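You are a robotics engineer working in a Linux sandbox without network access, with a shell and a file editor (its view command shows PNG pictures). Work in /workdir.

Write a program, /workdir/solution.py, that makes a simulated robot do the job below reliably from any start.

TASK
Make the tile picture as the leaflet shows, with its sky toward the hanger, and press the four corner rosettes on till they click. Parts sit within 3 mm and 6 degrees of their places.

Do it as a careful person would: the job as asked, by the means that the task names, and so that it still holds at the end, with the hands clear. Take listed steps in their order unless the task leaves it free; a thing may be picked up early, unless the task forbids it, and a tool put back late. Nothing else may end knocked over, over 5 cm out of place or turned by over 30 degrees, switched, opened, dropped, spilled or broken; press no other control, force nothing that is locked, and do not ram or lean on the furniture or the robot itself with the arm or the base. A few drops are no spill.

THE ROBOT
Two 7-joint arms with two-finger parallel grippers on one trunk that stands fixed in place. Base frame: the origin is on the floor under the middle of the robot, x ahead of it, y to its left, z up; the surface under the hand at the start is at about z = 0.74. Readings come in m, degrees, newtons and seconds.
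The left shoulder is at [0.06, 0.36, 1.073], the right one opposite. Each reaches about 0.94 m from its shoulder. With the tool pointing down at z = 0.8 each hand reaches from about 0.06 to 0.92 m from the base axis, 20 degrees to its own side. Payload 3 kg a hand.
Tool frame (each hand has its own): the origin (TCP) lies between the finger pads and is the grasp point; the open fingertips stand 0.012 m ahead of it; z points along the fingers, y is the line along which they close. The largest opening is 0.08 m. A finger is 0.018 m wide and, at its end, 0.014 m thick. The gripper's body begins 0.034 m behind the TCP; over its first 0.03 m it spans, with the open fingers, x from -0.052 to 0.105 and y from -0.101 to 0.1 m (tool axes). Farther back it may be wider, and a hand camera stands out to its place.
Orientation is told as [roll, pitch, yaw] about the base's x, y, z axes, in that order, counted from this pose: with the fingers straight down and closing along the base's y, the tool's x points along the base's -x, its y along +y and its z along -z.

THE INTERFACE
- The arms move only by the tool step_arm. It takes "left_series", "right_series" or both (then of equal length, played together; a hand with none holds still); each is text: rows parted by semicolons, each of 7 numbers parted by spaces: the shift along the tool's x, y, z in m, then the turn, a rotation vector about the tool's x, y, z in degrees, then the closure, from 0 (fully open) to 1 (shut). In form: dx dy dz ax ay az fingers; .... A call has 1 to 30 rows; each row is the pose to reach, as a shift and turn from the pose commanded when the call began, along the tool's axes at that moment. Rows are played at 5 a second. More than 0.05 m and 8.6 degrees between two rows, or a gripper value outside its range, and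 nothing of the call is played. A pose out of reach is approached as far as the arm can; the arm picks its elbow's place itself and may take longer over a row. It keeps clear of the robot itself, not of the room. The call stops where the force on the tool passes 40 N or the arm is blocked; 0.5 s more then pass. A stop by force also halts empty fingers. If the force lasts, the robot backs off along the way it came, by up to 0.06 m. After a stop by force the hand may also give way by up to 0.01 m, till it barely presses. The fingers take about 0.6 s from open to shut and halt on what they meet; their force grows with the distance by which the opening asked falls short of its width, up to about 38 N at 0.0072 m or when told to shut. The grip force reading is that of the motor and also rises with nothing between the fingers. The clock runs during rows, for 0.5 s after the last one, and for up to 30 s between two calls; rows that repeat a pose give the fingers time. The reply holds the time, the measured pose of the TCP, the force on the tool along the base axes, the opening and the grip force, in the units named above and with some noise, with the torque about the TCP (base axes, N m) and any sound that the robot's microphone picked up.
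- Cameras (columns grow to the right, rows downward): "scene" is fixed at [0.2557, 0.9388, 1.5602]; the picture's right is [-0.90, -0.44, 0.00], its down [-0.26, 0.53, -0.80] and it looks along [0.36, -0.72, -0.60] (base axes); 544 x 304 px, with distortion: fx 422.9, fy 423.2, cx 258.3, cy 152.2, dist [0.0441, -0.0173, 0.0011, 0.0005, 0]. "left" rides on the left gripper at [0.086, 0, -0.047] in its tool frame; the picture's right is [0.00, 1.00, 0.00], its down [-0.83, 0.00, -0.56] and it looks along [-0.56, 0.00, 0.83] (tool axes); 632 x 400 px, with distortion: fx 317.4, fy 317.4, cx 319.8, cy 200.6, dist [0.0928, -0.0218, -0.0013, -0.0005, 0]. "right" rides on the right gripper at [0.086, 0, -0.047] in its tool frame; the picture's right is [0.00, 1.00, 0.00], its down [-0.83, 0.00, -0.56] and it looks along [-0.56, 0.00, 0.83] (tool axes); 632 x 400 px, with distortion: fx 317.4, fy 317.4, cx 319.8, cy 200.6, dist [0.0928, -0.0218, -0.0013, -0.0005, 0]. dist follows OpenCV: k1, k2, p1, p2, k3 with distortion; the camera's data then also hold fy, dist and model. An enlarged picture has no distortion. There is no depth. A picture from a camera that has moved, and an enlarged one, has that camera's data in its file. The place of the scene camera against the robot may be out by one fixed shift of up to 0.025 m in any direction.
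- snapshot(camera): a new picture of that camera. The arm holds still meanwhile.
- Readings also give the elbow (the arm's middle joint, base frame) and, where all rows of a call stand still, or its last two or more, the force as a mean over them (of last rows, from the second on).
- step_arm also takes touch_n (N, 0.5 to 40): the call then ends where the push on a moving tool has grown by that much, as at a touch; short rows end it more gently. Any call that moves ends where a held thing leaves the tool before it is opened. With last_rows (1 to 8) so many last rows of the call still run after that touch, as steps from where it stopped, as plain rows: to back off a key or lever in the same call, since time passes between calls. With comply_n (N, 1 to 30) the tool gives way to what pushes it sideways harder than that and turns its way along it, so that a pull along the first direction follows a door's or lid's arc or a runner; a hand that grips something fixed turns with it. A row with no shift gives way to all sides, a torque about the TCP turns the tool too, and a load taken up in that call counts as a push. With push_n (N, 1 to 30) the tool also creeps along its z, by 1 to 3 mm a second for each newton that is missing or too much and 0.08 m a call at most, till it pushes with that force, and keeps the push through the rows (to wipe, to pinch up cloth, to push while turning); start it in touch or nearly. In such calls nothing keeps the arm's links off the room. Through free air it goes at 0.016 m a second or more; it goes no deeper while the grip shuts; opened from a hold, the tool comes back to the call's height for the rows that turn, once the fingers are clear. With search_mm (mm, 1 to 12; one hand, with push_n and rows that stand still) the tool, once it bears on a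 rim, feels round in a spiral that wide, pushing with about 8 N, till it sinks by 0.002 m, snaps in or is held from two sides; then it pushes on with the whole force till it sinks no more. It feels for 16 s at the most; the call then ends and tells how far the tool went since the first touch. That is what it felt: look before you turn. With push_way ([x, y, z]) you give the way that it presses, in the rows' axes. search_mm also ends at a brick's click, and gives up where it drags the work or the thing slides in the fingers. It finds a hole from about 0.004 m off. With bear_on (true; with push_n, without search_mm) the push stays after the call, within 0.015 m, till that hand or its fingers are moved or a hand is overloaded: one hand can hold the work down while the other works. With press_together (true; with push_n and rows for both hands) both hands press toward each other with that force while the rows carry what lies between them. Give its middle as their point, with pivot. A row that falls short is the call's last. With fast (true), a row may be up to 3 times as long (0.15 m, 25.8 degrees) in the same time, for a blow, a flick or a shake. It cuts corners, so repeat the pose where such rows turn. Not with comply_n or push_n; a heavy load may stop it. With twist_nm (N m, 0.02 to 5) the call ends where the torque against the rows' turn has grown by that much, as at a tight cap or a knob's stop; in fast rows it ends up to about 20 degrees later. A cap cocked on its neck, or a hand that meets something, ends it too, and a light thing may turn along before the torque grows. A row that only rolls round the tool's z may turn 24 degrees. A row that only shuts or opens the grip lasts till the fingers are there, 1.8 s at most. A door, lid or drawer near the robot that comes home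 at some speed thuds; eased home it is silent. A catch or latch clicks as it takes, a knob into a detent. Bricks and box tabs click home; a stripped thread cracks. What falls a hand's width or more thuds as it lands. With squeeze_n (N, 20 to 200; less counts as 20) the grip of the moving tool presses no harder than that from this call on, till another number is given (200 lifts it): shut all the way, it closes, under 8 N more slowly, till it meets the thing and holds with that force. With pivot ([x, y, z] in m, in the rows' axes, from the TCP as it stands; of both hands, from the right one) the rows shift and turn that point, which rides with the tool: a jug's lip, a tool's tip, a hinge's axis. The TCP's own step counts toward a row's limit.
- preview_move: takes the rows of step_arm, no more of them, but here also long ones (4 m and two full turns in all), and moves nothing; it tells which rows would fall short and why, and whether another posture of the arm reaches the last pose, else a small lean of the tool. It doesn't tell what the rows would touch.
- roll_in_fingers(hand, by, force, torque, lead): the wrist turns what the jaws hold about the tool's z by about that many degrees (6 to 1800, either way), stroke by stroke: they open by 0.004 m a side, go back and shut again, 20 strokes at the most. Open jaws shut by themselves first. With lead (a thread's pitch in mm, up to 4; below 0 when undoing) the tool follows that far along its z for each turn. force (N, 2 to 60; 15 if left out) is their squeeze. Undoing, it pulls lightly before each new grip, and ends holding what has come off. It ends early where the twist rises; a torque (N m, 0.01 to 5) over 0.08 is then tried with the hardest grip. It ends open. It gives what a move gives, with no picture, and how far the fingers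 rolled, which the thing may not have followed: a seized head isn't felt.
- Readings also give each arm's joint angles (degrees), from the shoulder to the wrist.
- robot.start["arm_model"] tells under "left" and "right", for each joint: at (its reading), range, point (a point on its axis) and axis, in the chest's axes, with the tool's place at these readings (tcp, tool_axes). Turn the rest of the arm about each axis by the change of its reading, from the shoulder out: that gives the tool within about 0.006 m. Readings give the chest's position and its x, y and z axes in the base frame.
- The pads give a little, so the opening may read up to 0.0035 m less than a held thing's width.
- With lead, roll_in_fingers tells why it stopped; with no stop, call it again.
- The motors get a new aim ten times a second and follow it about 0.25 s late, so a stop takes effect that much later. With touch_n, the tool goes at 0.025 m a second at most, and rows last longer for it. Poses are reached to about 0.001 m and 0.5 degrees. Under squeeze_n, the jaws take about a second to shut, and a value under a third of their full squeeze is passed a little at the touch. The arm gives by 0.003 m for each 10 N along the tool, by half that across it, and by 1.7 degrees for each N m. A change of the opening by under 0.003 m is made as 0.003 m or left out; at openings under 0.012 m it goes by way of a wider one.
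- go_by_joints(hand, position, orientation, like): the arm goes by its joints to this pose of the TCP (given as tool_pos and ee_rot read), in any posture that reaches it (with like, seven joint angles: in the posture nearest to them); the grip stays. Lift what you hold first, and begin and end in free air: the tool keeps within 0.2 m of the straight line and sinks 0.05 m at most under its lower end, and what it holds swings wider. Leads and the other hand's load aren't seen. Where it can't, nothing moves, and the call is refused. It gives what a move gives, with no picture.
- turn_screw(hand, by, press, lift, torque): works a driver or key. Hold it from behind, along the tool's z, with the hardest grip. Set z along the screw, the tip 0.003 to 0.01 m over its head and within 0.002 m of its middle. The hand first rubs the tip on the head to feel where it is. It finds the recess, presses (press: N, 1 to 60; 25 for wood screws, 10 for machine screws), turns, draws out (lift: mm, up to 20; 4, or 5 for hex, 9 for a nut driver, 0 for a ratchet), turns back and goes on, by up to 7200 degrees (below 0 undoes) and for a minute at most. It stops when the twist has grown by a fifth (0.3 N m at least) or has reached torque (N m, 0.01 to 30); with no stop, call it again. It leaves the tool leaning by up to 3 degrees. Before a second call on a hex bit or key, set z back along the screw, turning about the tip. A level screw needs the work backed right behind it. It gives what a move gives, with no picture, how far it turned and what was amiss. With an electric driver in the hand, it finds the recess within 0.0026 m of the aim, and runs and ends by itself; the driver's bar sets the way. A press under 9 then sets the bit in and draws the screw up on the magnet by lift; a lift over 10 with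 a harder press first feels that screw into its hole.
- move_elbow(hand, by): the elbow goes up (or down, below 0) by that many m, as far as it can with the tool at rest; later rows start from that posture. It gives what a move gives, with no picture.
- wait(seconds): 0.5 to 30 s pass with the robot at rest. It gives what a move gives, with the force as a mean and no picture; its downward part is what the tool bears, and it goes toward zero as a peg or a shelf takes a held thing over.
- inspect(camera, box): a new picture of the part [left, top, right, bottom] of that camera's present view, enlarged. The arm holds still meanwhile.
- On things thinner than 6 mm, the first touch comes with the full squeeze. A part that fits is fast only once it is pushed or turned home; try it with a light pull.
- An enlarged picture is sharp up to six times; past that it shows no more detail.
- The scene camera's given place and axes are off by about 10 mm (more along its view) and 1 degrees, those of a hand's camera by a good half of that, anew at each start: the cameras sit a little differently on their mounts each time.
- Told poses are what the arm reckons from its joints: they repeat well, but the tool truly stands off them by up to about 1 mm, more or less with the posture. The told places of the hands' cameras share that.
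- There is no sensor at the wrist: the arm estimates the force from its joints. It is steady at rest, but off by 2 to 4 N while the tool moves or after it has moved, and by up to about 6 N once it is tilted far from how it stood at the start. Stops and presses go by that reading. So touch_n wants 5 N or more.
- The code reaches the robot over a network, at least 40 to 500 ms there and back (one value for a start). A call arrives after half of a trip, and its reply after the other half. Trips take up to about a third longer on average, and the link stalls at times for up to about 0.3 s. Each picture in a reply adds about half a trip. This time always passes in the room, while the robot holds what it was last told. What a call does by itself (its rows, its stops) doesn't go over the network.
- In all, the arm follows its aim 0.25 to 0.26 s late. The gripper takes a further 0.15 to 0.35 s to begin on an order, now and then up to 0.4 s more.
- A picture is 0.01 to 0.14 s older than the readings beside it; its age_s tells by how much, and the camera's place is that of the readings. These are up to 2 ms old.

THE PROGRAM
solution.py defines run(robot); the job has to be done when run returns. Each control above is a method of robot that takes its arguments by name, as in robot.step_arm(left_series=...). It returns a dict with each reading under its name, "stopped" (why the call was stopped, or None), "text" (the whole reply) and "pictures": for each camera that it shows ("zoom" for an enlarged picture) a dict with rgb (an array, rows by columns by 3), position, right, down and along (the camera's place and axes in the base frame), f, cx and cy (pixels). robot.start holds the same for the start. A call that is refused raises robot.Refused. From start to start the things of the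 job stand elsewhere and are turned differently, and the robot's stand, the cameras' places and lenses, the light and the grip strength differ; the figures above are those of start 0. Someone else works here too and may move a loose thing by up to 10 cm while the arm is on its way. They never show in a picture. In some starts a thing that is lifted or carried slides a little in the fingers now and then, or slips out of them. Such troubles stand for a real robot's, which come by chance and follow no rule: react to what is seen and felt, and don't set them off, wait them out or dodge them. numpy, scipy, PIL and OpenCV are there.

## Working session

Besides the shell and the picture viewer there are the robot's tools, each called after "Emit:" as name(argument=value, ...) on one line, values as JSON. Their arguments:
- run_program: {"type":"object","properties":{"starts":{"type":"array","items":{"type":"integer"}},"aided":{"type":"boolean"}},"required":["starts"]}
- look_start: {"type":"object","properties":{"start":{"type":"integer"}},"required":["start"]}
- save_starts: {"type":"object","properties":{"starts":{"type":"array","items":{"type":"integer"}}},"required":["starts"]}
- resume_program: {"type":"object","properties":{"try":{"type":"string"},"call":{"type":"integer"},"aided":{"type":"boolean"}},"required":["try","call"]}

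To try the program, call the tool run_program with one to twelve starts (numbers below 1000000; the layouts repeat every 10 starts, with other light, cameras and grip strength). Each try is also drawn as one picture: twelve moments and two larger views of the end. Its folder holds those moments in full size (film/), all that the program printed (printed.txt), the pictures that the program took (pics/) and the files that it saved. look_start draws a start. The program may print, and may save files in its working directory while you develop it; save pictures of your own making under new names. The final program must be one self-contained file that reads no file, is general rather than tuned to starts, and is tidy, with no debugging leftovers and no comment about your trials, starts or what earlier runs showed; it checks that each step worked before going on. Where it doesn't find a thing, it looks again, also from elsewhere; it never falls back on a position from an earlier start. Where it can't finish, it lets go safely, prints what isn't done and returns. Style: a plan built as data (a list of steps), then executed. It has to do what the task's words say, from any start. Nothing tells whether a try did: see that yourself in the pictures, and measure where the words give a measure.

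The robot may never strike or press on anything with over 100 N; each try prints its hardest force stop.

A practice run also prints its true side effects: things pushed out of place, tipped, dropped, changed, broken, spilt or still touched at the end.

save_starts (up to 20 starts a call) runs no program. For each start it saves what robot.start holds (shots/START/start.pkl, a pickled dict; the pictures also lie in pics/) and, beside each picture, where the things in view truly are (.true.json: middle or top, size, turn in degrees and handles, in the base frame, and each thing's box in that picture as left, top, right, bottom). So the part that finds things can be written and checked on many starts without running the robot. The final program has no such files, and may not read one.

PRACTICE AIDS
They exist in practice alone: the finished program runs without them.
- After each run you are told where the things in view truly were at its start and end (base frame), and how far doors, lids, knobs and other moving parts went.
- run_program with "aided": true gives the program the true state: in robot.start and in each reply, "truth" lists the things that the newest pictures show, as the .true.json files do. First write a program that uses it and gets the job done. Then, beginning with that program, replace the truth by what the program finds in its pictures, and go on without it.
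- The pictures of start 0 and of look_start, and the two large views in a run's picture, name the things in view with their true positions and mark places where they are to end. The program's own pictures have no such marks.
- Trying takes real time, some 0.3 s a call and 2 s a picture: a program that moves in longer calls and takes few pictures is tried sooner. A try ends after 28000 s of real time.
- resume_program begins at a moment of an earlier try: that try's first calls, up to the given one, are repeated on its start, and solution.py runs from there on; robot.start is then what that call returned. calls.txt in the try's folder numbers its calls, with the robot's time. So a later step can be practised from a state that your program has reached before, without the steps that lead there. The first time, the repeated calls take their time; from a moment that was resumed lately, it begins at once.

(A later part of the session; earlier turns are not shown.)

```bash
cd /workdir/dev; cat src/60_plan.py
```

```text
# ---------------------------------------------------------------- the plan

# place: in the board's frame. The part goes down at the offset enter, clear of its neighbours. At
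# the height slide_at it moves to the offset end, which pushes it against them, and goes on down.
# play, turn: the least and the most that it may then be off its place, and how far it may be turned.
# clicks: it is a push fit, and can be turned on its pin afterwards.
Step = namedtuple("Step", "name shape place enter end slide_at play turn clicks")
PICTURE = (("sun", "palm", "cloud"), ("boat", "trunk", "hut"))    # the leaflet's rows, hanger up


def build_plan():
    plan = []
    for row, names in enumerate(PICTURE):
        for column, name in enumerate(names):
            place = frame((2 * column + 1) * TILE - RECESS[0], RECESS[1] - (2 * row + 1) * TILE, FLOOR)
            plan.append(Step(f"{name} tile", TILES[name], place,
                             enter=((2, 5, 4)[column], (-2, -5)[row]),
                             end=((2, -1, -1)[column], (-2, 1)[row]), slide_at=4.5,
                             play=((-1.1, (-4, -2.5)[row]), ((4, 4, 3)[column], 1.1)), turn=4.5,
                             clicks=False))
    for name, shape, x, y in (("top", LONG_RAIL, 0, 1), ("bottom", LONG_RAIL, 0, -1),
                              ("left", SHORT_RAIL, -1, 0), ("right", SHORT_RAIL, 1, 0)):
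        place = frame(x * RAIL_LINE[0], y * RAIL_LINE[1], RIM, yaw=np.degrees(np.arctan2(-x, y)))
        plan.append(Step(f"{name} rail", shape, place, enter=(2 * x, 2 * y), end=(0.3 * x, 0.3 * y),
                         slide_at=10.5, play=((-2, -2), (2, 2)), turn=2, clicks=False))
    for name, x, y in (("top left", -1, 1), ("top right", 1, 1),
                       ("bottom left", -1, -1), ("bottom right", 1, -1)):
        place = frame(x * RAIL_LINE[0], y * RAIL_LINE[1], RIM)
        plan.append(Step(f"{name} rosette", ROSETTE, place, enter=(2.5 * x, 2.5 * y),
                         end=(-0.7 * x, -0.7 * y), slide_at=12.5, play=((-2, -2), (2, 2)), turn=12,
                         clicks=True))
    return plan


def off_place(board, step, part):
    """How far the part is from the step's place, as a shift along the board's axes and a turn."""
    on_board = inv(board.pose) @ part.pose
    turn = wrap(heading(on_board) - heading(step.place), step.shape.symmetry)
    return on_board[:3, 3] - step.place[:3, 3], turn, tilt(on_board)


def in_place(board, step, part):
    shift, turn, lean = off_place(board, step, part)
    low, high = step.play
    return (part.shape is step.shape and (low <= shift[:2]).all() and (shift[:2] <= high).all()
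            and abs(shift[2]) <= 2 and abs(turn) <= step.turn and lean <= 3)


def cocked(rail):
    """The poses of a seated rail if one of its holes had missed the dowel."""
    for x in rail.shape.holes:
        end = frame(-np.sign(x) * rail.shape.corners[:, 0].max())
        slope = np.degrees(np.arctan(DOWEL_HEIGHT / (end[0, 3] - x)))
        yield rail.pose @ end @ frame(pitch=slope) @ inv(end)


# ---------------------------------------------------------------- grasps

# pose: of the tool in the thing's frame.
Grasp = namedtuple("Grasp", "pose width cost")
# Two faces of a part: the point between them and the way across. rises: how far over that point
# the pads may hold, the best first.
Grip = namedtuple("Grip", "middle across width rises cost")
PAD = FINGERTIP - 5     # from the TCP to where the pads hold
LEANS = (*range(-48, -24, 3), *range(-24, 24, 6), *range(24, 49, 3))


def grasp_at(x, y, tip, yaw):
    """The upright tool over (x, y) with its fingertips at the height tip."""
    return tool_pose(x, y, tip + FINGERTIP, yaw)


def seating_grasps(shape):
    """The grasps that leave the fingers room at the part's place."""
    if shape is ROSETTE:
        yaws, middle, width, slides, tips = range(0, 360, 30), 0, 2 * HEAD, (0,), (FOOT_HEIGHT + 1.6,)
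    elif is_tile(shape):
        yaws, middle, width, tips = range(0, 360, 90), 0, 2 * TILE, (3.5, 5.0)
        slides = (0, -13, 13)
    else:
        yaws, middle, width, tips = (0, 180), -LIP / 2, 2 * RAIL + LIP, (9.8,)
        slides = (0, -12, 12, -25, 25)
    grasps = []
    for yaw, slide, tip in itertools.product(yaws, slides, tips):
        x, y, _ = apply(frame(y=middle, yaw=yaw), (slide, 0, 0))
        end_out_of_sight = shape is LONG_RAIL and slide >= 0
        cost = 0.4 * abs(slide) + 2 * (tip - tips[0]) + 9 * end_out_of_sight
        grasps.append(Grasp(grasp_at(x, y, tip, yaw), width, cost))
    return grasps


def grips(part):
    x, y, z = np.eye(3)
    if part.shape is ROSETTE:
        level = np.degrees(np.arctan2(part.pose[2, 0], -part.pose[2, 1]))
        return [Grip(z * KNOB_TOP / 2, z, KNOB_TOP, (0, 3), 10)] + [
            Grip(z * (FOOT_HEIGHT + HEAD_TOP) / 2, frame(yaw=yaw)[:3, 0], 2 * HEAD, (0, 2.5), cost)
            for yaw, cost in [(level, 0), *zip(range(0, 180, 15), itertools.cycle((0, 6)))]]
    if is_tile(part.shape):
        return [Grip(slide * along + z * TILE_HEIGHT / 2, across, 2 * TILE, (3.5, 5, 7), 0.4 * abs(slide))
                for along, across in ((x, y), (y, x)) for slide in (0, -13, 13)]
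    end = part.shape.corners[:, 0].max() - 12
    return [grip for slide in (0, -12, 12, -25, 25, -end, end) for grip in (
        Grip((slide, -LIP / 2, 12.5), y, 2 * RAIL + LIP, (0, 4, 6.5), 0.4 * abs(slide)),
        Grip((slide, 0, RAIL_HEIGHT / 2), z, RAIL_HEIGHT, (0, 4), 0.4 * abs(slide)))]


def loose_grasps(part):
    """The grasps for a part as it lies, any way up, with the hand leaning any way."""
    grasps, own = [], footprints([part])
    for grip, side in itertools.product(grips(part), (-1, 1)):
        across = side * part.pose[:3, :3] @ grip.across
        roll, yaw = np.degrees([np.arcsin(np.clip(across[2], -1, 1)), np.arctan2(-across[0], across[1])])
        between = frame(*apply(part.pose, grip.middle), roll, 0, yaw)
        for rise, lean in itertools.product(grip.rises, LEANS) if abs(roll) < 26 else ():
            tool = between @ tool_pose(0, 0, rise, 0, lean) @ frame(z=-PAD)
            if lift_needed(apply(tool, HAND_BODY), own, -np.inf, 4) < -3:
                cost = grip.cost + 0.6 * (abs(lean) + abs(roll)) + 2 * (rise - grip.rises[0])
                grasps.append(Grasp(inv(part.pose) @ tool, grip.width, cost))
    return grasps


def board_grasps(world):
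    """The board is led by two neighbouring pegs, or by a rail that sits on it."""
    grasps, (x, y) = [], RAIL_LINE
    pairs = [((x, -DOWEL[1]), (x, DOWEL[1])), ((x, DOWEL[1]), (x, y)), ((DOWEL[0], y), (x, y))]
    for pair, sign, flip in itertools.product(pairs, grid((-1, 1), (-1, 1)), (-90, 90)):
        a, b = np.array(pair) * sign
        middle = (a + b) / 2 + 2 * sign * (a == b)
        yaw = np.degrees(np.arctan2(*(b - a)[::-1])) + flip
        grasps.append(Grasp(grasp_at(*middle, RIM + 2, yaw), norm(b - a) + 2 * PEG_RADIUS, 0))
    for rail in world.seated.values():
        if is_rail(rail.shape):
            on_board = inv(world.board.pose) @ rail.pose
            grasps += [g._replace(pose=on_board @ g.pose) for g in seating_grasps(rail.shape)]
    return grasps


def strain(hand, pose):
    return 0.15 * max(0.0, hand.reach(pose) - 660) + 0.02 * abs(hand.wrist_turn(pose))


def pick_opening(world, grasp, pose, obstacles):
    """The widest opening with which the hand gets down to this pose, or None."""
    way_in = [backed(pose, by) for by in (range(0, 49, 8) if abs(pose[2, 1]) > 0.03 else [0])]
    for room, margin in ((18, 3.0), (10, 2.0), (6, 0.8)):
        opening = min(grasp.width + room, FULL_OPENING)
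        points = hand_points(grasp.width + 2, opening)
        if all(world.lift(apply(tool, points), obstacles, margin) < -1 for tool in way_in):
            return opening
    return None


Pick = namedtuple("Pick", "cost hand grasp opening")


def possible_picks(world, hands, thing, grasps):
    """Every way to take the thing, the easiest first."""
    obstacles, picks = world.obstacles(thing), []
    for grasp, hand in itertools.product(grasps, hands):
        pose = thing.pose @ grasp.pose
        if hand.can_reach(pose, PICK_REACH):
            opening = pick_opening(world, grasp, pose, obstacles)
            if opening:
                tight = max(0.0, 14 - (opening - grasp.width))
                failures = sum(close_to(pose, tool, 10, 20) for _, tool in world.failed)
                cost = grasp.cost + strain(hand, pose) + tight + 25 * failures
                picks.append(Pick(cost, hand, grasp, opening))
    return sorted(picks, key=lambda pick: pick.cost)


def beside(world, tool, offset):
    """The pose shifted along the board's x and y."""
    return frame(*(world.board.pose[:3, :2] @ offset)) @ tool


def fall_height(world, step, tool, width, obstacles):
    """How far over its place a part has to be let go, for the fingers to have room."""
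    fingers = hand_points(width, width + RELEASE_ROOM)
    at_entry, at_end = (world.lift(apply(beside(world, tool, offset), fingers), obstacles, 1.2) + 0.8
                        for offset in (step.enter, step.end))
    return max(0.0, at_end, at_entry if at_entry > step.slide_at else 0.0)


def best_seating(world, hand, step, hold, width, obstacles, limit=WORK_REACH):
    """The cost and the part's turn for seating a part that is held so, or None."""
    options = []
    for yaw in range(0, 360, step.shape.symmetry):
        tool = world.board.pose @ step.place @ frame(yaw=yaw) @ inv(hold)
        if hand.can_reach(tool, limit) and tilt(tool @ DOWN) < 12:
            fall = fall_height(world, step, tool, width, obstacles)
            if fall <= (7.5 if is_tile(step.shape) else 1.0):
                inward = (world.board.pose[:2, 3] - tool[:2, 3]) @ tool[:2, 0]
                options.append((3 * fall + strain(hand, tool) - 0.03 * inward, frame(yaw=yaw)))
    return min(options, key=lambda option: option[0], default=None)


def seating_costs(world, hands, step, part):
    """For the hands and grasps that can seat the part well, the cost of doing so."""
    obstacles, costs = world.obstacles(part), {}
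    for (i, grasp), hand in itertools.product(enumerate(seating_grasps(step.shape)), hands):
        seating = best_seating(world, hand, step, inv(grasp.pose), grasp.width, obstacles)
        if seating:
            costs[hand, i] = seating[0] + grasp.cost
    least = min(costs.values(), default=0)
    return {key: cost for key, cost in costs.items() if cost < least + 14}


def direct_pick(world, part, costs):
    """The best pick from which the same hand can seat the part, or None."""
    if tilt(part.pose) > 20:
        return None
    grasps = seating_grasps(part.shape)
    picks = [pick for (hand, i), cost in costs.items()
             for pick in possible_picks(world, [hand], part, [grasps[i]._replace(cost=cost)])]
    return min(picks, key=lambda pick: pick.cost, default=None)


# ---------------------------------------------------------------- detours

# A way to set a part down: the rest that it comes to, and its pose over the origin when it is let go.
Way = namedtuple("Way", "cost rest pose")


def ways_down(shape, hold, width):
    """The ways to set down a part that is held so, as near to upright as can be; the best first."""
    ways = []
    for rest in shape.rests:
        up = hold[:3, :3] @ rest_turn(rest)[2, :3]
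        level = np.degrees(np.arctan2(up[0], -up[2]))
        for lean in {level - np.clip(level, -early, early) for early in np.linspace(0, rest.catch, 4)}:
            off = np.degrees(np.arccos(min(1.0, np.hypot(up[0], up[2]) * np.cos(np.radians(lean - level)))))
            if abs(lean) <= MOST_LEAN and off <= rest.catch + 2:
                turn = tool_pose(0, 0, 0, 0, lean) @ hold
                pose = shape.resting(frame(yaw=-heading(turn)) @ turn)
                fall = max(0.0, 1 - apply(pose @ inv(hold), hand_points(width, width + 10))[:, 2].min())
                if fall <= 0.3 * rest.catch:
                    ways.append(Way(2 * off + 3 * fall + 0.3 * abs(lean), rest, raised(pose, fall)))
    fewest = min((way.rest.moves for way in ways), default=0)
    return sorted((way for way in ways if way.rest.moves == fewest), key=lambda way: way.cost)


@cache
def righting_grasps(shape, rest):
    """The grasps by which a part that lies so can be brought nearer to upright."""
    return [grasp for grasp in loose_grasps(Thing(shape, shape.resting(rest_turn(rest))))
            if any(way.rest.moves < rest.moves for way in ways_down(shape, inv(grasp.pose), grasp.width))]


def free_spots(world, part, keep_clear=()):
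    """Poses on the table with room round the part, nearest to it first."""
    half = abs(part.shape.corners[:, :2]).max(axis=0)
    plan = grid(span(-half[0], half[0], 12), span(-half[1], half[1], 12), [0])
    places = grid(span(440, 800, 15), span(-560, 560, 15))
    obstacles = world.obstacles(part) + list(keep_clear)
    spots = []
    for yaw in range(0, part.shape.symmetry, 30):
        points = places[:, None] + apply(frame(yaw=yaw), plan)[:, :2]
        room = -outside(points, world.table_sides).max(axis=1) - 10
        for middle, radius, sides, _ in obstacles:
            near = norm(places - middle, axis=1) < radius + part.shape.radius + 40
            room[near] = np.minimum(room[near], outside(points[near], sides).min(axis=1))
        cost = (0.1 * norm(places - part.pose[:2, 3], axis=1) + 2 * np.maximum(32 - room, 0)
                + 0.05 * abs(wrap(yaw - heading(part.pose), part.shape.symmetry)))
        spots += [(c, x, y, yaw) for c, (x, y) in zip(cost[room > 12], places[room > 12])]
    return [(x, y, yaw) for _, x, y, yaw in sorted(spots)]


class Detour:
    """Takes a part to another spot on the table, and leaves it upright or nearer to that.

    Given the costs of seating it, the spot is one from which it can go straight to its place.
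    """

    def __init__(self, world, hands, part, costs=None, keep_clear=()):
        self.world, self.hands, self.part, self.costs = world, hands, part, costs
        self.spots = free_spots(world, part, keep_clear)

    def serves(self, rest, pose):
        """Whether the part, lying so, can be taken with ease for its next move."""
        world, part, before = self.world, self.part, self.part.pose
        if rest.moves and outside(pose[:2, 3], world.table_sides) > -80:
            return False
        if not rest.moves and not self.costs:
            return True
        part.pose = pose
        picks = (possible_picks(world, self.hands, part, righting_grasps(part.shape, rest)) if rest.moves
                 else [direct_pick(world, part, self.costs)])
        part.pose = before
        return any(pick and pick.opening > pick.grasp.width + 9 for pick in picks)

    def spot(self, hand, hold, width, way):
        """The part's pose at the nearest spot that serves and where the hand can set it down so."""
        world, shape = self.world, self.part.shape
        obstacles, points = world.obstacles(self.part), hand_points(width, width + 10)
        lying = shape.resting(Thing(shape, way.pose).levelled(way.rest).pose)
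        takers = {taker for taker, _ in self.costs} if self.costs and not way.rest.moves else {hand}
        for x, y, yaw in self.spots:
            near = {h for h in self.hands if np.hypot(*((x, y) - h.shoulder[:2])) < 770}
            for turn in range(0, 360, shape.symmetry) if hand in near and takers & near else ():
                spot = frame(x, y, world.table, yaw=yaw + turn)
                tool = spot @ way.pose @ inv(hold)
                if (hand.can_reach(tool, WORK_REACH) and world.lift(apply(tool, points), obstacles, 5) < 0
                        and self.serves(way.rest, spot @ lying)):
                    return spot @ way.pose
        return None

    def goal(self, hand):
        """Where to let go of the part as the hand now holds it."""
        for way in ways_down(self.part.shape, hand.hold, hand.width):
            pose = self.spot(hand, hand.hold, hand.width, way)
            if pose is not None:
                return pose
        raise Trouble(f"there is no room to set the {self.part.shape.name} down")

    def pick(self):
        """The best pick from which there is a way down, or None."""
        picks = possible_picks(self.world, self.hands, self.part, loose_grasps(self.part))
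        options = [(pick, way) for pick in picks
                   for way in ways_down(self.part.shape, inv(pick.grasp.pose), pick.grasp.width)[:1]]
        options.sort(key=lambda option: (option[1].rest.moves, option[0].cost + option[1].cost))
        for _, alike in itertools.groupby(options, key=lambda option: option[1].rest.moves):
            for pick, way in itertools.islice(alike, 30):
                if self.spot(pick.hand, inv(pick.grasp.pose), pick.grasp.width, way) is not None:
                    return pick
        return None


# ---------------------------------------------------------------- pushing and drawing

PUSHED_HOME = np.array([1.0, -0.8])     # off a tile's place: the middle of its play in the recess
SHOVE = 40.0

Push = namedtuple("Push", "cost hand opening start end result")


def possible_push(world, hands, step, tile):
    """The best way for the fingers' sides to push a tile that lies near its place toward it, or None."""
    home = beside(world, world.board.pose @ step.place, PUSHED_HOME)
    shift, turn, lean = off_place(world.board, step, tile)
    miss = shift[:2] - PUSHED_HOME
    if not (tile.shape is step.shape and is_tile(tile.shape)
            and norm(miss) < 30 and abs(turn) < 25 and lean < 6):
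        return None
    obstacles, pushes = world.obstacles(tile), []
    for yaw in range(0, 360, 90):
        side = home @ frame(yaw=yaw)
        out, aside, _ = apply(inv(side), tile.pose[:3, 3])
        corner = apply(inv(side), tile.points())[:, 0].max()
        if corner < TILE + 1.2 or out < -1:
            continue
        result = side @ frame(y=aside, yaw=-yaw)
        for hand, opening, slide, tip, flip in itertools.product(
                hands, (0, 14, 20), (0, -5, 5, -9, 9), (3.5, 6.0), (0, 180)):
            start, end = (side @ grasp_at(x + FINGER_WIDTH / 2, aside + slide, tip, flip)
                          for x in (corner + 3.5, TILE))
            points = hand_points(opening, opening)
            if hand.can_reach(start, PICK_REACH) and all(
                    world.lift(apply(tool, points), obstacles, 1.2) < -0.8 for tool in (start, end)):
                cost = abs(slide) + tip + 0.1 * opening + strain(hand, start) - 10 * corner
                pushes.append(Push(cost, hand, opening, start, end, result))
    return min(pushes, key=lambda push: push.cost, default=None)


def possible_shove(world, hands, part):
    """The best way for the shut fingers to shove a hemmed-in part to where it has room, or None."""
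    obstacles, body = world.obstacles(part), apply(part.pose, part.shape.skin[:, :3])
    low, top = body[:, 2].min(), body[:, 2].max()
    walls = [sides for _, _, sides, height in obstacles if height > low + 3]
    points, own, pushes = hand_points(0, 0), footprints([part]), []

    def room(by):
        return min((outside(body + by, sides).min() for sides in walls), default=SHOVE)

    for bearing in range(0, 360, 15):
        way = frame(*part.middle[:2], yaw=bearing)
        along, aside, _ = apply(inv(way), body).T
        rooms = [room(share * SHOVE * way[:3, 0]) for share in (0, 0.25, 0.5, 0.75, 1)]
        result = frame(*(SHOVE * way[:3, 0])) @ part.pose
        if min(rooms) < min(rooms[0], 0) - 2 or outside(result[:2, 3], world.table_sides) > -60:
            continue
        for hand, yaw, slide, tip in itertools.product(hands, range(0, 360, 90), (0, -6, 6),
                                                       span(low + 4, top - 4, 6)):
            lane = abs(aside - slide) < FINGER_THICKNESS
            if np.count_nonzero(lane & (body[:, 2] > tip + 3)) < 4:
                continue
            behind = along[lane].min() - (FINGER_THICKNESS if yaw % 180 else FINGER_WIDTH / 2)
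            tools = [way @ grasp_at(behind + by, slide, tip, yaw) for by in span(-5, SHOVE, 8)]
            if (all(hand.can_reach(tool, PICK_REACH) for tool in (tools[0], tools[-1]))
                    and world.lift(apply(tools[0], points), own, 1) < 0
                    and all(world.lift(apply(tool, points), obstacles, 1.5) < -1 for tool in tools)):
                cost = abs(slide) + 0.3 * (tip - low) + strain(hand, tools[-1]) - min(rooms[-1], SHOVE)
                pushes.append(Push(cost, hand, 0, tools[0], tools[-1], result))
    return min(pushes, key=lambda push: push.cost, default=None)


def board_in_reach(hands, pose, steps, limit):
    """Whether some hand can work on the place of each step with the board at this pose."""
    places = apply(pose, [step.place[:3, 3] for step in steps])
    shoulders = np.array([hand.shoulder for hand in hands])
    aside = norm(places[:, None, :2] - shoulders[:, :2], axis=2).min(axis=1) - WRIST_ASIDE
    below = shoulders[0, 2] - places[:, 2] - WRIST_BACK - 15
    return np.hypot(aside, below).max() <= limit


def board_ground(pose):
    return apply(pose, BOARD.corners)


def board_move(world, hands, steps):
    """The cheapest way to draw the board into reach: pick, goal, swept ground, parts in the way."""
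    start, options = world.board.pose, []
    for dx, dy, yaw in grid(span(-200, 0, 10), span(-140, 140, 14), span(-45, 45, 15)):
        goal = frame(dx, dy) @ start @ frame(yaw=yaw)
        if (board_in_reach(hands, goal, steps, WORK_REACH - 14)
                and outside(board_ground(goal), world.table_sides).max() < -25):
            options.append((np.hypot(dx, dy) + 0.8 * abs(yaw), goal))
    moves = []
    for cost, goal in sorted(options, key=lambda option: option[0])[:300]:
        halfway = start @ from_twist(to_twist(inv(start) @ goal) / 2)
        ground = np.vstack([board_ground(pose) for pose in (start, halfway, goal)])
        sides = ConvexHull(ground[:, :2]).equations
        at_goal = ConvexHull(np.vstack([board_ground(halfway), board_ground(goal)])[:, :2]).equations
        in_way = [t for t in world.loose if world.on_table(t)
                  and outside(apply(t.pose, t.shape.edges[:, :3]), at_goal).min() < 14]
        moves.append((cost + 70 * len(in_way), goal, sides, in_way))
    for _, goal, sides, in_way in sorted(moves, key=lambda move: move[0]):
        for pick in possible_picks(world, hands, world.board, board_grasps(world)):
            obstacles = world.obstacles(*world.assembly, *in_way)
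            tools = pick.hand.path(start @ pick.grasp.pose, goal @ pick.grasp.pose, 10)
            points = hand_points(pick.grasp.width, pick.opening)
            if (pick.hand.can_reach(tools[-1], WORK_REACH)
                    and all(world.lift(apply(tool, points), obstacles, 3) < 0 for tool in tools)):
                return pick, goal, (goal[:2, 3], 400.0, sides, world.table + RIM), in_way
    raise Trouble("there is no way to draw the board into reach")
```

```bash
cd /workdir/dev; sed -n 1,300p src/70_job.py
```

```text
# ---------------------------------------------------------------- the job

CLEARANCE = 12.0     # over everything under the hand's way
OVERVIEWS = ((700, 150), (680, 420))    # x, and y toward the hand's own side
MORE_VIEWS = ((560, 250), (780, 280), (600, 0))
ATTEMPTS_A_STEP = 14
CLICK_FORCE = 30.0
AIMS = [0.65 * k ** 0.5 * np.array([np.cos(2.4 * k), np.sin(2.4 * k)]) for k in range(9)]  # a spiral


class Job:
    def __init__(self, robot, plan):
        self.robot, self.plan = robot, plan
        self.hands = [Hand(robot, "right"), Hand(robot, "left")]
        self.world = World()
        self.clicked, self.tries = set(), Counter()
        self.aims = {step.name: itertools.cycle(AIMS) for step in plan}
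        self.calibrated = self.up_to_date = False

    @property
    def steps_left(self):
        return [step for step in self.plan if step.name not in self.world.seated
                or step.clicks and step.name not in self.clicked]

    @property
    def holder(self):
        return next((hand for hand in self.hands if hand.held), None)

    # ------------------------------------------------------------ getting about

    def go(self, hand, pose):
        """Take the hand to a pose over the top of everything, with the other hand out of the way."""
        for other in self.hands:
            if other is not hand and distance(other.pose, other.rest) > 30:
                self.travel(other, other.rest)
        self.travel(hand, pose)

    def travel(self, hand, pose):
        stopped = hand.play(self.route(hand, pose))
        if stopped == "out of reach" and distance(hand.pose, pose) > 3:
            hand.move(raised(hand.aim, max(0.0, self.world.table + 180 - hand.pose[2, 3])))
            hand.unwind()
            stopped = hand.play(self.route(hand, pose))
        if stopped and norm(hand.pose[:3, 3] - pose[:3, 3]) > 3:
            raise Trouble(f"the {hand.side} hand did not get through: {stopped}")

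    def route(self, hand, pose):
        points = hand_points(0, max(hand.gap, FULL_OPENING * (1 - hand.closure)))
        if hand.held:
            points = np.vstack([points, apply(hand.hold, hand.held.shape.edges[::2, :3])])
        obstacles = self.world.obstacles(hand.held)
        start, end = hand.aim, pose
        if not close_to(start, end, 12, 9):
            lifts = [(self.world.lift(apply(at, points), obstacles, 10) + CLEARANCE, at[2, 3])
                     for at in [start] + hand.path(start, end, 18)]
            if max(lift for lift, _ in lifts) > 0:
                level = max(lift + z for lift, z in lifts)
                start, end = (raised(p, max(0.0, level - p[2, 3])) for p in (start, end))
        poses = []
        for a, b in ((hand.aim, start), (start, end), (end, pose)):
            if not np.allclose(a, b, atol=1e-3):
                poses += hand.path(a, b)
        return poses + [pose]

    def look_at(self, hand, point, away, lean=18.0, yaw=None):
        """A view of the point, with the wrist turned as little from yaw as reach allows."""
        yaw = heading(hand.aim @ DOWN) if yaw is None else yaw
        obstacles = self.world.obstacles(hand.held)
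        for turn, more in itertools.product((0, -20, 20, -45, 45, -90, 90, 135, -135, 180), (0, -15, 15)):
            pose = hand.looking_at(point, yaw + turn, lean + more, away)
            if (hand.can_reach(pose, PICK_REACH)
                    and self.world.lift(apply(pose, hand_points(0, 80)), obstacles, 10) < -15):
                self.go(hand, pose)
                return hand.look()
        raise Trouble(f"the {hand.side} hand cannot look there")

    def overview(self, hand, x, y):
        if not hand.held:
            hand.closure = 0.0
        return self.look_at(hand, np.array([x, hand.sign * y, self.world.table]), 390, 18, 0)

    # ------------------------------------------------------------ finding things

    def missing_shapes(self):
        missing = [step.shape for step in self.plan]
        for thing in [*self.world.seated.values(), *self.world.loose]:
            missing.remove(thing.shape)
        return missing

    def get_bearings(self):
        """Find the kit, and use it to measure how each camera sits on its hand."""
        world = self.world = World()
        views = {hand: [self.overview(hand, x, y) for x, y in OVERVIEWS] for hand in self.hands}
        overviews = [view for hand in self.hands for view in views[hand]]
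        world.map_table(overviews)
        world.find_board(overviews, UNCALIBRATED)
        world.find_missing(overviews, self.missing_shapes(), UNCALIBRATED)
        targets = [t for t in world.things if t.shape is not ROSETTE]
        if not targets:
            raise Trouble("none of the kit was seen")
        heights = []
        for hand in self.hands[::-1]:
            near = min(targets, key=lambda t: distance(t.pose, frame(640, hand.sign * 150)))
            facing = hand.bearing(near.pose)
            views[hand] += [
                self.look_at(hand, near.pose[:3, 3], away, lean, facing - hand.sign * turn)
                for turn, lean, away in ((180, 24, 230), (90, -8, 240), (0, 28, 220), (-85, -8, 240))]
            heights.append(calibrate(hand, views[hand], world.things, world.table))
            world.table = np.mean(heights)
        self.calibrated = True
        world.map_table([view for hand in self.hands for view in views[hand]])
        self.up_to_date = self.take_stock(overviews)

    def take_stock(self, views):
        """Check what is known against the views, and look for the rest. True if all is found."""
        world = self.world
        carried = [hand.held for hand in self.hands]
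        for thing in [t for t in world.loose if world.on_table(t) and t not in carried]:
            whole = [v for v in views if v.visible(thing.points(), thing, []).mean() > 0.3
                     and v.inside(v.project(thing.points())).all()]
            if whole and not world.confirm([thing], whole):
                world.loose.remove(thing)
        if not (world.board and world.confirm(world.assembly, views) or world.find_board(views, LYING)):
            return False
        for hint in sorted(world.lost, key=lambda part: -part.shape.radius):
            self.search(hint.shape, views, hint)
            world.lost.remove(hint)
        return not world.find_missing(views, self.missing_shapes(), LYING)

    def nearest_hand(self, point):
        return min(self.hands, key=lambda hand: norm(hand.shoulder - point) + 100 * bool(hand.held))

    def look_round(self, point):
        """Close views of the point from all sides that a hand gets to."""
        hand = self.nearest_hand(point)
        facing = hand.bearing(frame(*point))
        return [self.look_at(hand, point, 230, 5, facing - hand.sign * turn) for turn in (-90, 0, 90, 180)]

    def search(self, shape, views, hint=None):
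        """Find a part that may have fallen, by close looks at the likeliest places."""
        world, seen, found = self.world, [], []

        def is_seen(part):
            return any(norm((part.middle - point)[:2]) < 35 for point in seen)

        leads = world.guess_fallen(shape, views)
        if hint:
            leads = [(fit - 0.001 * distance(part.pose, hint.pose), part) for fit, part in leads]
            leads.append((0.6, hint))
        while len(seen) < 4:
            fresh = [part for _, part in best_first(found + leads, 0) if not is_seen(part)]
            if not fresh:
                break
            seen.append(np.r_[fresh[0].middle[:2], min(fresh[0].middle[2], world.table + shape.radius)])
            close = self.look_round(seen[-1])
            guesses = [(fit, part) for fit, part in world.guess_fallen(shape, close)
                       if norm((part.middle - seen[-1])[:2]) < 55]
            found = best_first(found + (world.fit_fallen(guesses, close) if guesses else []), 1.2)
            if found and found[0][0] > 1.45 and is_seen(found[0][1]):
                break
        if found:
            world.loose.append(found[0][1])

    def survey(self):
        """Look over the table, from more and more places, until everything is accounted for."""
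        world, views = self.world, []
        for part in world.strays:
            if not (self.holder and part is self.holder.held):
                world.mislay(part)
        places = [(hand, x, y) for spots in (OVERVIEWS, MORE_VIEWS)
                  for hand in sorted(self.hands, key=lambda h: -distance(h.pose, h.rest))
                  for x, y in spots]
        for count, place in enumerate(places, 1):
            views.append(self.overview(*place))
            if count >= 2 * len(OVERVIEWS) and self.take_stock(views):
                break
        if not world.board:
            raise Trouble("the board was not found")
        for shape in sorted(set(self.missing_shapes()), key=lambda s: (-s.radius, s.name)):
            self.search(shape, views)
        uncovered = [step for step in self.plan if step.name in world.seated and not step.clicks
                     and world.lift(world.seated[step.name].points(), footprints(world.strays), 0) <= 0]
        if uncovered:
            self.review(uncovered)
        self.up_to_date = True

    def look_at_board(self, hand, turn=0.0):
        """A view of the whole board, with the board fitted to it."""
        world = self.world
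        yaw = heading(hand.aim @ DOWN) + turn
        view = self.look_at(hand, apply(world.board.pose, (0, 0, RIM)), 215, 12, yaw)
        if not world.confirm(world.assembly, [view], 8):
            raise Trouble("the board is not where it was")
        return view

    # ------------------------------------------------------------ taking and setting down

    def approach(self, thing, choose):
        """Go over a thing and look at it, until the pick that choose() gives is settled."""
        world, seen_by = self.world, None
        for _ in range(5):
            pick = choose()
            if pick is None:
                return None
            hand, over = pick.hand, backed(thing.pose @ pick.grasp.pose, 55)
            hand.closure = 1 - pick.opening / FULL_OPENING
            if seen_by is hand and close_to(hand.pose, over, 12, 17):
                return pick
            self.go(hand, over)
            if not world.on_table(thing):
                return pick
            if not world.confirm(world.assembly if thing is world.board else [thing], [hand.look()]):
                world.mislay(thing)
                raise Trouble(f"the {thing.shape.name} is not where it was")
            seen_by = hand
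        raise Trouble(f"the {thing.shape.name} does not look the same twice")

    def take(self, thing, choose):
        """Take a thing by the pick that choose() gives. Returns the hand, or None if there is no pick."""
        pick = self.approach(thing, choose)
        if pick is None:
            return None
        hand, tool = pick.hand, thing.pose @ pick.grasp.pose
        clear = backed(tool, thing.points()[:, 2].max() + 5 - apply(tool, (0, 0, FINGERTIP))[2])
        stopped = hand.move(clear, 5, touch_n=12) or hand.move(tool, 3, touch_n=10)
        blocked = stopped and hand.pose[2, 3] > tool[2, 3] + 1.5
        if not blocked:
            hand.set_opening(0)
        if blocked or abs(hand.gap - pick.grasp.width + PAD_GIVE) > 2.5:
            self.world.failed.append((thing.pose, tool))
            self.world.mislay(thing)
            hand.set_opening(pick.opening)
            hand.move(backed(tool, 55))
            raise Trouble(f"the fingers did not get hold of the {thing.shape.name}")
        seen, planned = inv(hand.pose) @ thing.pose, inv(pick.grasp.pose)
        hand.hold = frame(seen[0, 3] - planned[0, 3], 0, seen[2, 3] - planned[2, 3]) @ planned
        hand.held, hand.width = thing, hand.gap
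        return hand

    def measure_hold(self, hand, view):
        """See how the part sits in the fingers: as it was taken, or slid and turned between them."""
        part = hand.held
        view.riders = view.riders[:1]
        carrier, best = Thing(part.shape, part.pose), (0.0, None)
        roll = 4 if part.shape is ROSETTE else 0.6
        for ranges, pitch in ((spread(3, 1.5, 3, 0, 0, 0), 0.1), (spread(4, 0, 4, 0, 7, 0), 3),
                              (spread(12, 0, 9, 0, 18, 0), 4)):
            carrier.pose = part.pose
            search_edges([carrier], [view], [], ranges, hand.hold)
            support, _ = fit_edges([carrier], [view], [], spread(4, 0.6, 1.5, 0.3, pitch, roll), hand.hold)
            if support > best[0] + 0.1:
                best = support, carrier.pose
        if best[0] > 0.45:
            hand.hold = inv(hand.pose) @ best[1]
        part.pose = hand.pose @ hand.hold
        view.riders.append(Thing(part.shape, part.pose))
        return best[0] > 0.45

    def set_down(self, hand, detour=None):
        """Set the held part down on the table; unless it surely lies upright, it is to be looked for."""
        world, part = self.world, hand.held
        detour = detour or Detour(world, self.hands, part)
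        for _ in range(3):
            hold, goal = hand.hold, detour.goal(hand)
            self.go(hand, raised(goal, 25) @ inv(hold))
            measured = self.measure_hold(hand, hand.look())
            if close_to(hold, hand.hold, 5, 4):
                break
        tool = goal @ inv(hand.hold)
        hand.move(raised(tool, 20))
        hand.move(raised(tool, -0.8), 2, touch_n=8)
        landed = hand.pose[2, 3] < tool[2, 3] + 4
        hand.release(hand.width + 10)
        hand.move(raised(hand.aim, 45))
        if not (measured and landed and tilt(goal) < 5):
            world.mislay(part)
            raise Trouble(f"the {part.shape.name} is set down, and has to be looked at")
        part.pose = world.flat(part.pose)

    def move_part(self, part, costs=None, keep_clear=()):
        """Take a part on a detour. False if there is no way to take it."""
        detour = Detour(self.world, self.hands, part, costs, keep_clear)
        hand = self.take(part, detour.pick)
        if hand:
            self.set_down(hand, detour)
        return bool(hand)

    def bring_board_near(self):
        """Draw the board to where the hands reach all its places, clearing its way first."""
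        world = self.world
        for _ in range(8):
            if board_in_reach(self.hands, world.board.pose, self.steps_left, WORK_REACH - 5):
                return
            pick, goal, ground, in_way = board_move(world, self.hands, self.steps_left)
            if in_way:
                if not any(self.move_part(part, keep_clear=[ground]) for part in in_way):
                    raise Trouble("the board's way cannot be cleared")
                continue
            self.take(world.board, lambda: pick)
            hand, tool = pick.hand, goal @ inv(pick.hand.hold)
```

```bash
cd /workdir/dev; sed -n 300,560p src/70_job.py
```

```text
            hand, tool = pick.hand, goal @ inv(pick.hand.hold)
            hand.held = None
            hand.move(raised(tool, hand.aim[2, 3] - tool[2, 3]), 8)
            shift_group(world.assembly, world.flat(hand.pose @ hand.hold))
            hand.release(pick.opening)
            hand.move(raised(hand.aim, 45))
            self.look_at_board(hand)
        raise Trouble("the board does not come into reach")

    # ------------------------------------------------------------ seating

    def push(self, part, push):
        hand = push.hand
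        hand.closure = 1 - push.opening / FULL_OPENING
        self.go(hand, raised(push.start, 35))
        if not hand.move(push.start, 3, touch_n=10):
            hand.move(push.end, 2, touch_n=9)
            hand.move(hand.aim @ from_twist(0.15 * to_twist(inv(push.end) @ push.start)), 4)
            part.pose = push.result
        hand.move(raised(hand.aim, 35))

    def make_room(self, part):
        """Move a loose neighbour away from a part that the fingers cannot get at, or shove the part."""
        world = self.world
        ground = footprints([part])
        for other in sorted(world.loose, key=lambda t: distance(t.pose, part.pose)):
            near = world.lift(apply(other.pose, other.shape.edges[:, :3]), ground, 40) > 3
            if other is not part and near and self.move_part(other):
                return
        shove = possible_shove(world, self.hands, part)
        if shove:
            self.push(part, shove)
        world.mislay(part)
        raise Trouble(f"the fingers cannot get at the {part.shape.name}")

    def fetch(self, step):
        """Get a part for the step into a hand that can seat it."""
        world = self.world
        for _ in range(4):
            parts = [t for t in world.loose if t.shape is step.shape]
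            parts = [t for t in parts if not world.on_table(t)] or parts
            if not parts:
                raise Trouble(f"no {step.shape.name} was found")
            costs = seating_costs(world, self.hands, step, parts[0])
            if not costs:
                raise Trouble(f"no hand has room to seat the {step.name}")
            picks = {part: direct_pick(world, part, costs) for part in parts}
            part = min(parts, key=lambda t: picks[t].cost if picks[t]
                       else 1000 + distance(t.pose, world.board.pose))
            if picks[part] is None:
                self.move_part(part, costs) or self.make_room(part)
            elif self.take(part, lambda: direct_pick(world, part, costs)):
                return self.holder
        raise Trouble(f"the {step.name} could not be taken")

    def hover(self, hand, step):
        """Measure the held part and the board from over its place. Gives the tool's pose there."""
        world, part = self.world, hand.held
        for attempt in range(4):
            seating = best_seating(world, hand, step, hand.hold, hand.width + PAD_GIVE,
                                   world.obstacles(part), PICK_REACH)
            if seating is None:
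                return None
            tool = world.board.pose @ step.place @ seating[1] @ inv(hand.hold)
            if attempt and close_to(hand.pose, raised(tool, 27), 5, 4):
                return tool
            self.go(hand, raised(tool, 27))
            view = hand.look()
            if not self.measure_hold(hand, view):
                return None
            if not world.confirm(world.assembly, [view]):
                raise Trouble("the board is not where it was")
        return None

    def seat(self, hand, step):
        """Put the held part in its place and let go. False if it does not go in as it is held."""
        world, part = self.world, hand.held
        for _ in range(4):
            tool, clicks = self.hover(hand, step), hand.clicks
            if tool is None:
                return False
            if self.lower(hand, step, beside(world, tool, next(self.aims[step.name]))):
                break
            hand.move(raised(hand.aim, tool[2, 3] + 27 - hand.aim[2, 3]))
        else:
            return False
        if step.clicks:
            hand.push_down(CLICK_FORCE, 14)
            if hand.clicks > clicks:
                self.clicked.add(step.name)
            hand.push_down(5, 4)
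        hand.release(hand.width + PAD_GIVE + RELEASE_ROOM * (3 if step.clicks else 1))
        part.pose = tool @ hand.hold
        world.seat(step.name, part)
        hand.move(raised(hand.aim, 30), 15)
        return True

    def lower(self, hand, step, tool):
        """Take the held part down to where it can be let go or pressed on. False if it is blocked."""
        world = self.world
        fall = fall_height(world, step, tool, hand.width + PAD_GIVE, world.obstacles(hand.held))
        entry, end = beside(world, tool, step.enter), beside(world, tool, step.end)
        slide_at = max(step.slide_at, fall)

        def down_to(height):
            return hand.pose[2, 3] < tool[2, 3] + height + 2

        hand.move(raised(entry, 14 if is_tile(step.shape) else 22))
        hand.move(raised(entry, slide_at), 2, touch_n=9)
        if not down_to(slide_at):
            return False
        hand.move(raised(end, slide_at), 2)
        if not is_tile(step.shape):
            home = 2 if step.clicks else 0.5
            hand.push_down(8, 9)
            if not down_to(home):
                hand.feel_down()
            return down_to(home)
        if not fall:
            hand.move(raised(end, -0.3), 2, touch_n=9)
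        return fall > 0 or down_to(-0.3)

    def press_again(self, step):
        """Press a rosette with the tips of the shut fingers. One that stays silent is home already."""
        knob = self.world.board.pose @ step.place
        options = [(hand, knob @ grasp_at(0, 0, KNOB_TOP, yaw))
                   for hand in self.hands for yaw in range(0, 360, 45)]
        hand, tool = min(options, key=lambda o: strain(*o) + 1000 * (not o[0].can_reach(o[1], FULL_REACH)))
        hand.closure, clicks = 1.0, hand.clicks
        self.go(hand, raised(tool, 14))
        hand.move(raised(tool, -12), 1, touch_n=CLICK_FORCE + 4)
        hand.move(raised(tool, 30))
        self.tries[step.name] += 1
        if hand.clicks > clicks or self.tries[step.name] >= 3:
            self.clicked.add(step.name)

    def square_up(self, step):
        """Turn a rosette on its pin, until it is square with the frame."""
        world, part = self.world, self.world.seated[step.name]
        for _ in range(2):
            turn = off_place(world.board, step, part)[1]
            picks = possible_picks(world, self.hands, part, seating_grasps(part.shape))
            if abs(turn) < 2.5 or not picks:
                return
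            hand = self.take(part, lambda: picks[0])
            hand.held, part.pose = None, part.pose @ frame(yaw=-turn)
            hand.move(part.pose @ inv(hand.hold))
            hand.release(picks[0].opening)
            hand.move(raised(hand.aim, 30), 15)
            self.review([step])

    def push_home(self, step, tile):
        """Push a tile that lies near its place into it. False if there is no way to."""
        world, pushed = self.world, False
        for _ in range(2 if self.tries[step.name] < 3 else 0):
            push = possible_push(world, self.hands, step, tile)
            if push:
                self.push(tile, push)
                pushed = True
        if pushed:
            self.tries[step.name] += 1
            world.seat(step.name, tile)
        return pushed

    def sits(self, step, view):
        """Fit a seated part to the view; True if it is in its place."""
        world, part = self.world, self.world.seated[step.name]
        start, fits = part.pose, []
        for pose in [start, *cocked(part)]:
            part.pose = pose
            search_edges([part], [view], world.things, spread(5, 5, 0, 0, 0, 7 if step.clicks else 5))
            support, _ = fit_edges([part], [view], world.things, spread(4, 4, 1, 1, 1, 6))
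            fits.append((support - 0.06 * (pose is not start), part.pose))
        support, part.pose = max(fits, key=lambda fit: fit[0])
        if support < 0.45 or not in_place(world.board, step, part):
            part.pose = start
            return False
        on_board = inv(world.board.pose) @ part.pose
        part.pose = world.board.pose @ frame(*on_board[:2, 3], step.place[2, 3], yaw=heading(on_board))
        return True

    def review(self, steps):
        """Look whether these steps' parts are in place; those that are not have to be looked for."""
        world = self.world
        hand = min(self.hands, key=lambda h: distance(h.pose, world.board.pose))
        if hand.held or distance(hand.pose, world.board.pose) > 150:
            hand = self.nearest_hand(world.board.pose[:3, 3])
        for turn in (0, 90, 90):
            view = self.look_at_board(hand, turn)
            steps = [step for step in steps if not self.sits(step, view)]
            if not steps:
                return
        world.lost += [world.seated.pop(step.name) for step in steps if step.name not in self.clicked]
        raise Trouble(f"the {steps[0].name} does not sit right")

    # ------------------------------------------------------------ all of it

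    def deal_with_strays(self, step):
        """Leave or push a fallen part in the step's place, or clear the strays away. True if seated."""
        world = self.world
        for part in sorted(world.strays, key=lambda t: -t.middle[2]):
            if step.name not in world.seated:
                if in_place(world.board, step, part):
                    world.seat(step.name, part)
                    return True
                if self.push_home(step, part):
                    return True
            if part.shape is not step.shape or len(world.strays) > 1:
                self.move_part(part)
        return False

    def advance(self, step):
        world = self.world
        if self.holder and self.holder.held.shape is not step.shape:
            self.set_down(self.holder)
        if self.holder or not self.deal_with_strays(step):
            if not self.holder:
                self.bring_board_near()
            if step.name in world.seated:
                self.press_again(step)
            elif not self.seat(self.holder or self.fetch(step), step):
                self.set_down(self.holder)
                raise Trouble(f"the {step.name} has to be taken anew")
        tiles = [s for s in self.plan if is_tile(s.shape) and s.name in world.seated]
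        self.review(tiles if is_tile(step.shape) else [step])
        if step.name in self.clicked:
            self.square_up(step)

    def attempt(self, action, *arguments):
        try:
            action(*arguments)
        except (Trouble, self.robot.Refused) as trouble:
            print(f"Setback: {trouble}.")
            self.up_to_date = False

    def execute(self):
        attempts = Counter()
        while self.steps_left and attempts[self.steps_left[0].name] < ATTEMPTS_A_STEP:
            attempts[self.steps_left[0].name] += 1
            if not self.calibrated:
                self.attempt(self.get_bearings)
            if self.calibrated and not self.up_to_date:
                self.attempt(self.survey)
            if self.up_to_date:
                self.attempt(self.advance, self.steps_left[0])
        for hand in self.hands:
            if hand.held:
                self.attempt(self.set_down, hand)
            self.attempt(self.travel, hand, hand.rest)
        left = ", ".join(step.name for step in self.steps_left)
        print(f"Not done: {left}." if left else "The picture is made and its rosettes are pressed on.")


def run(robot):
    Job(robot, build_plan()).execute()
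```

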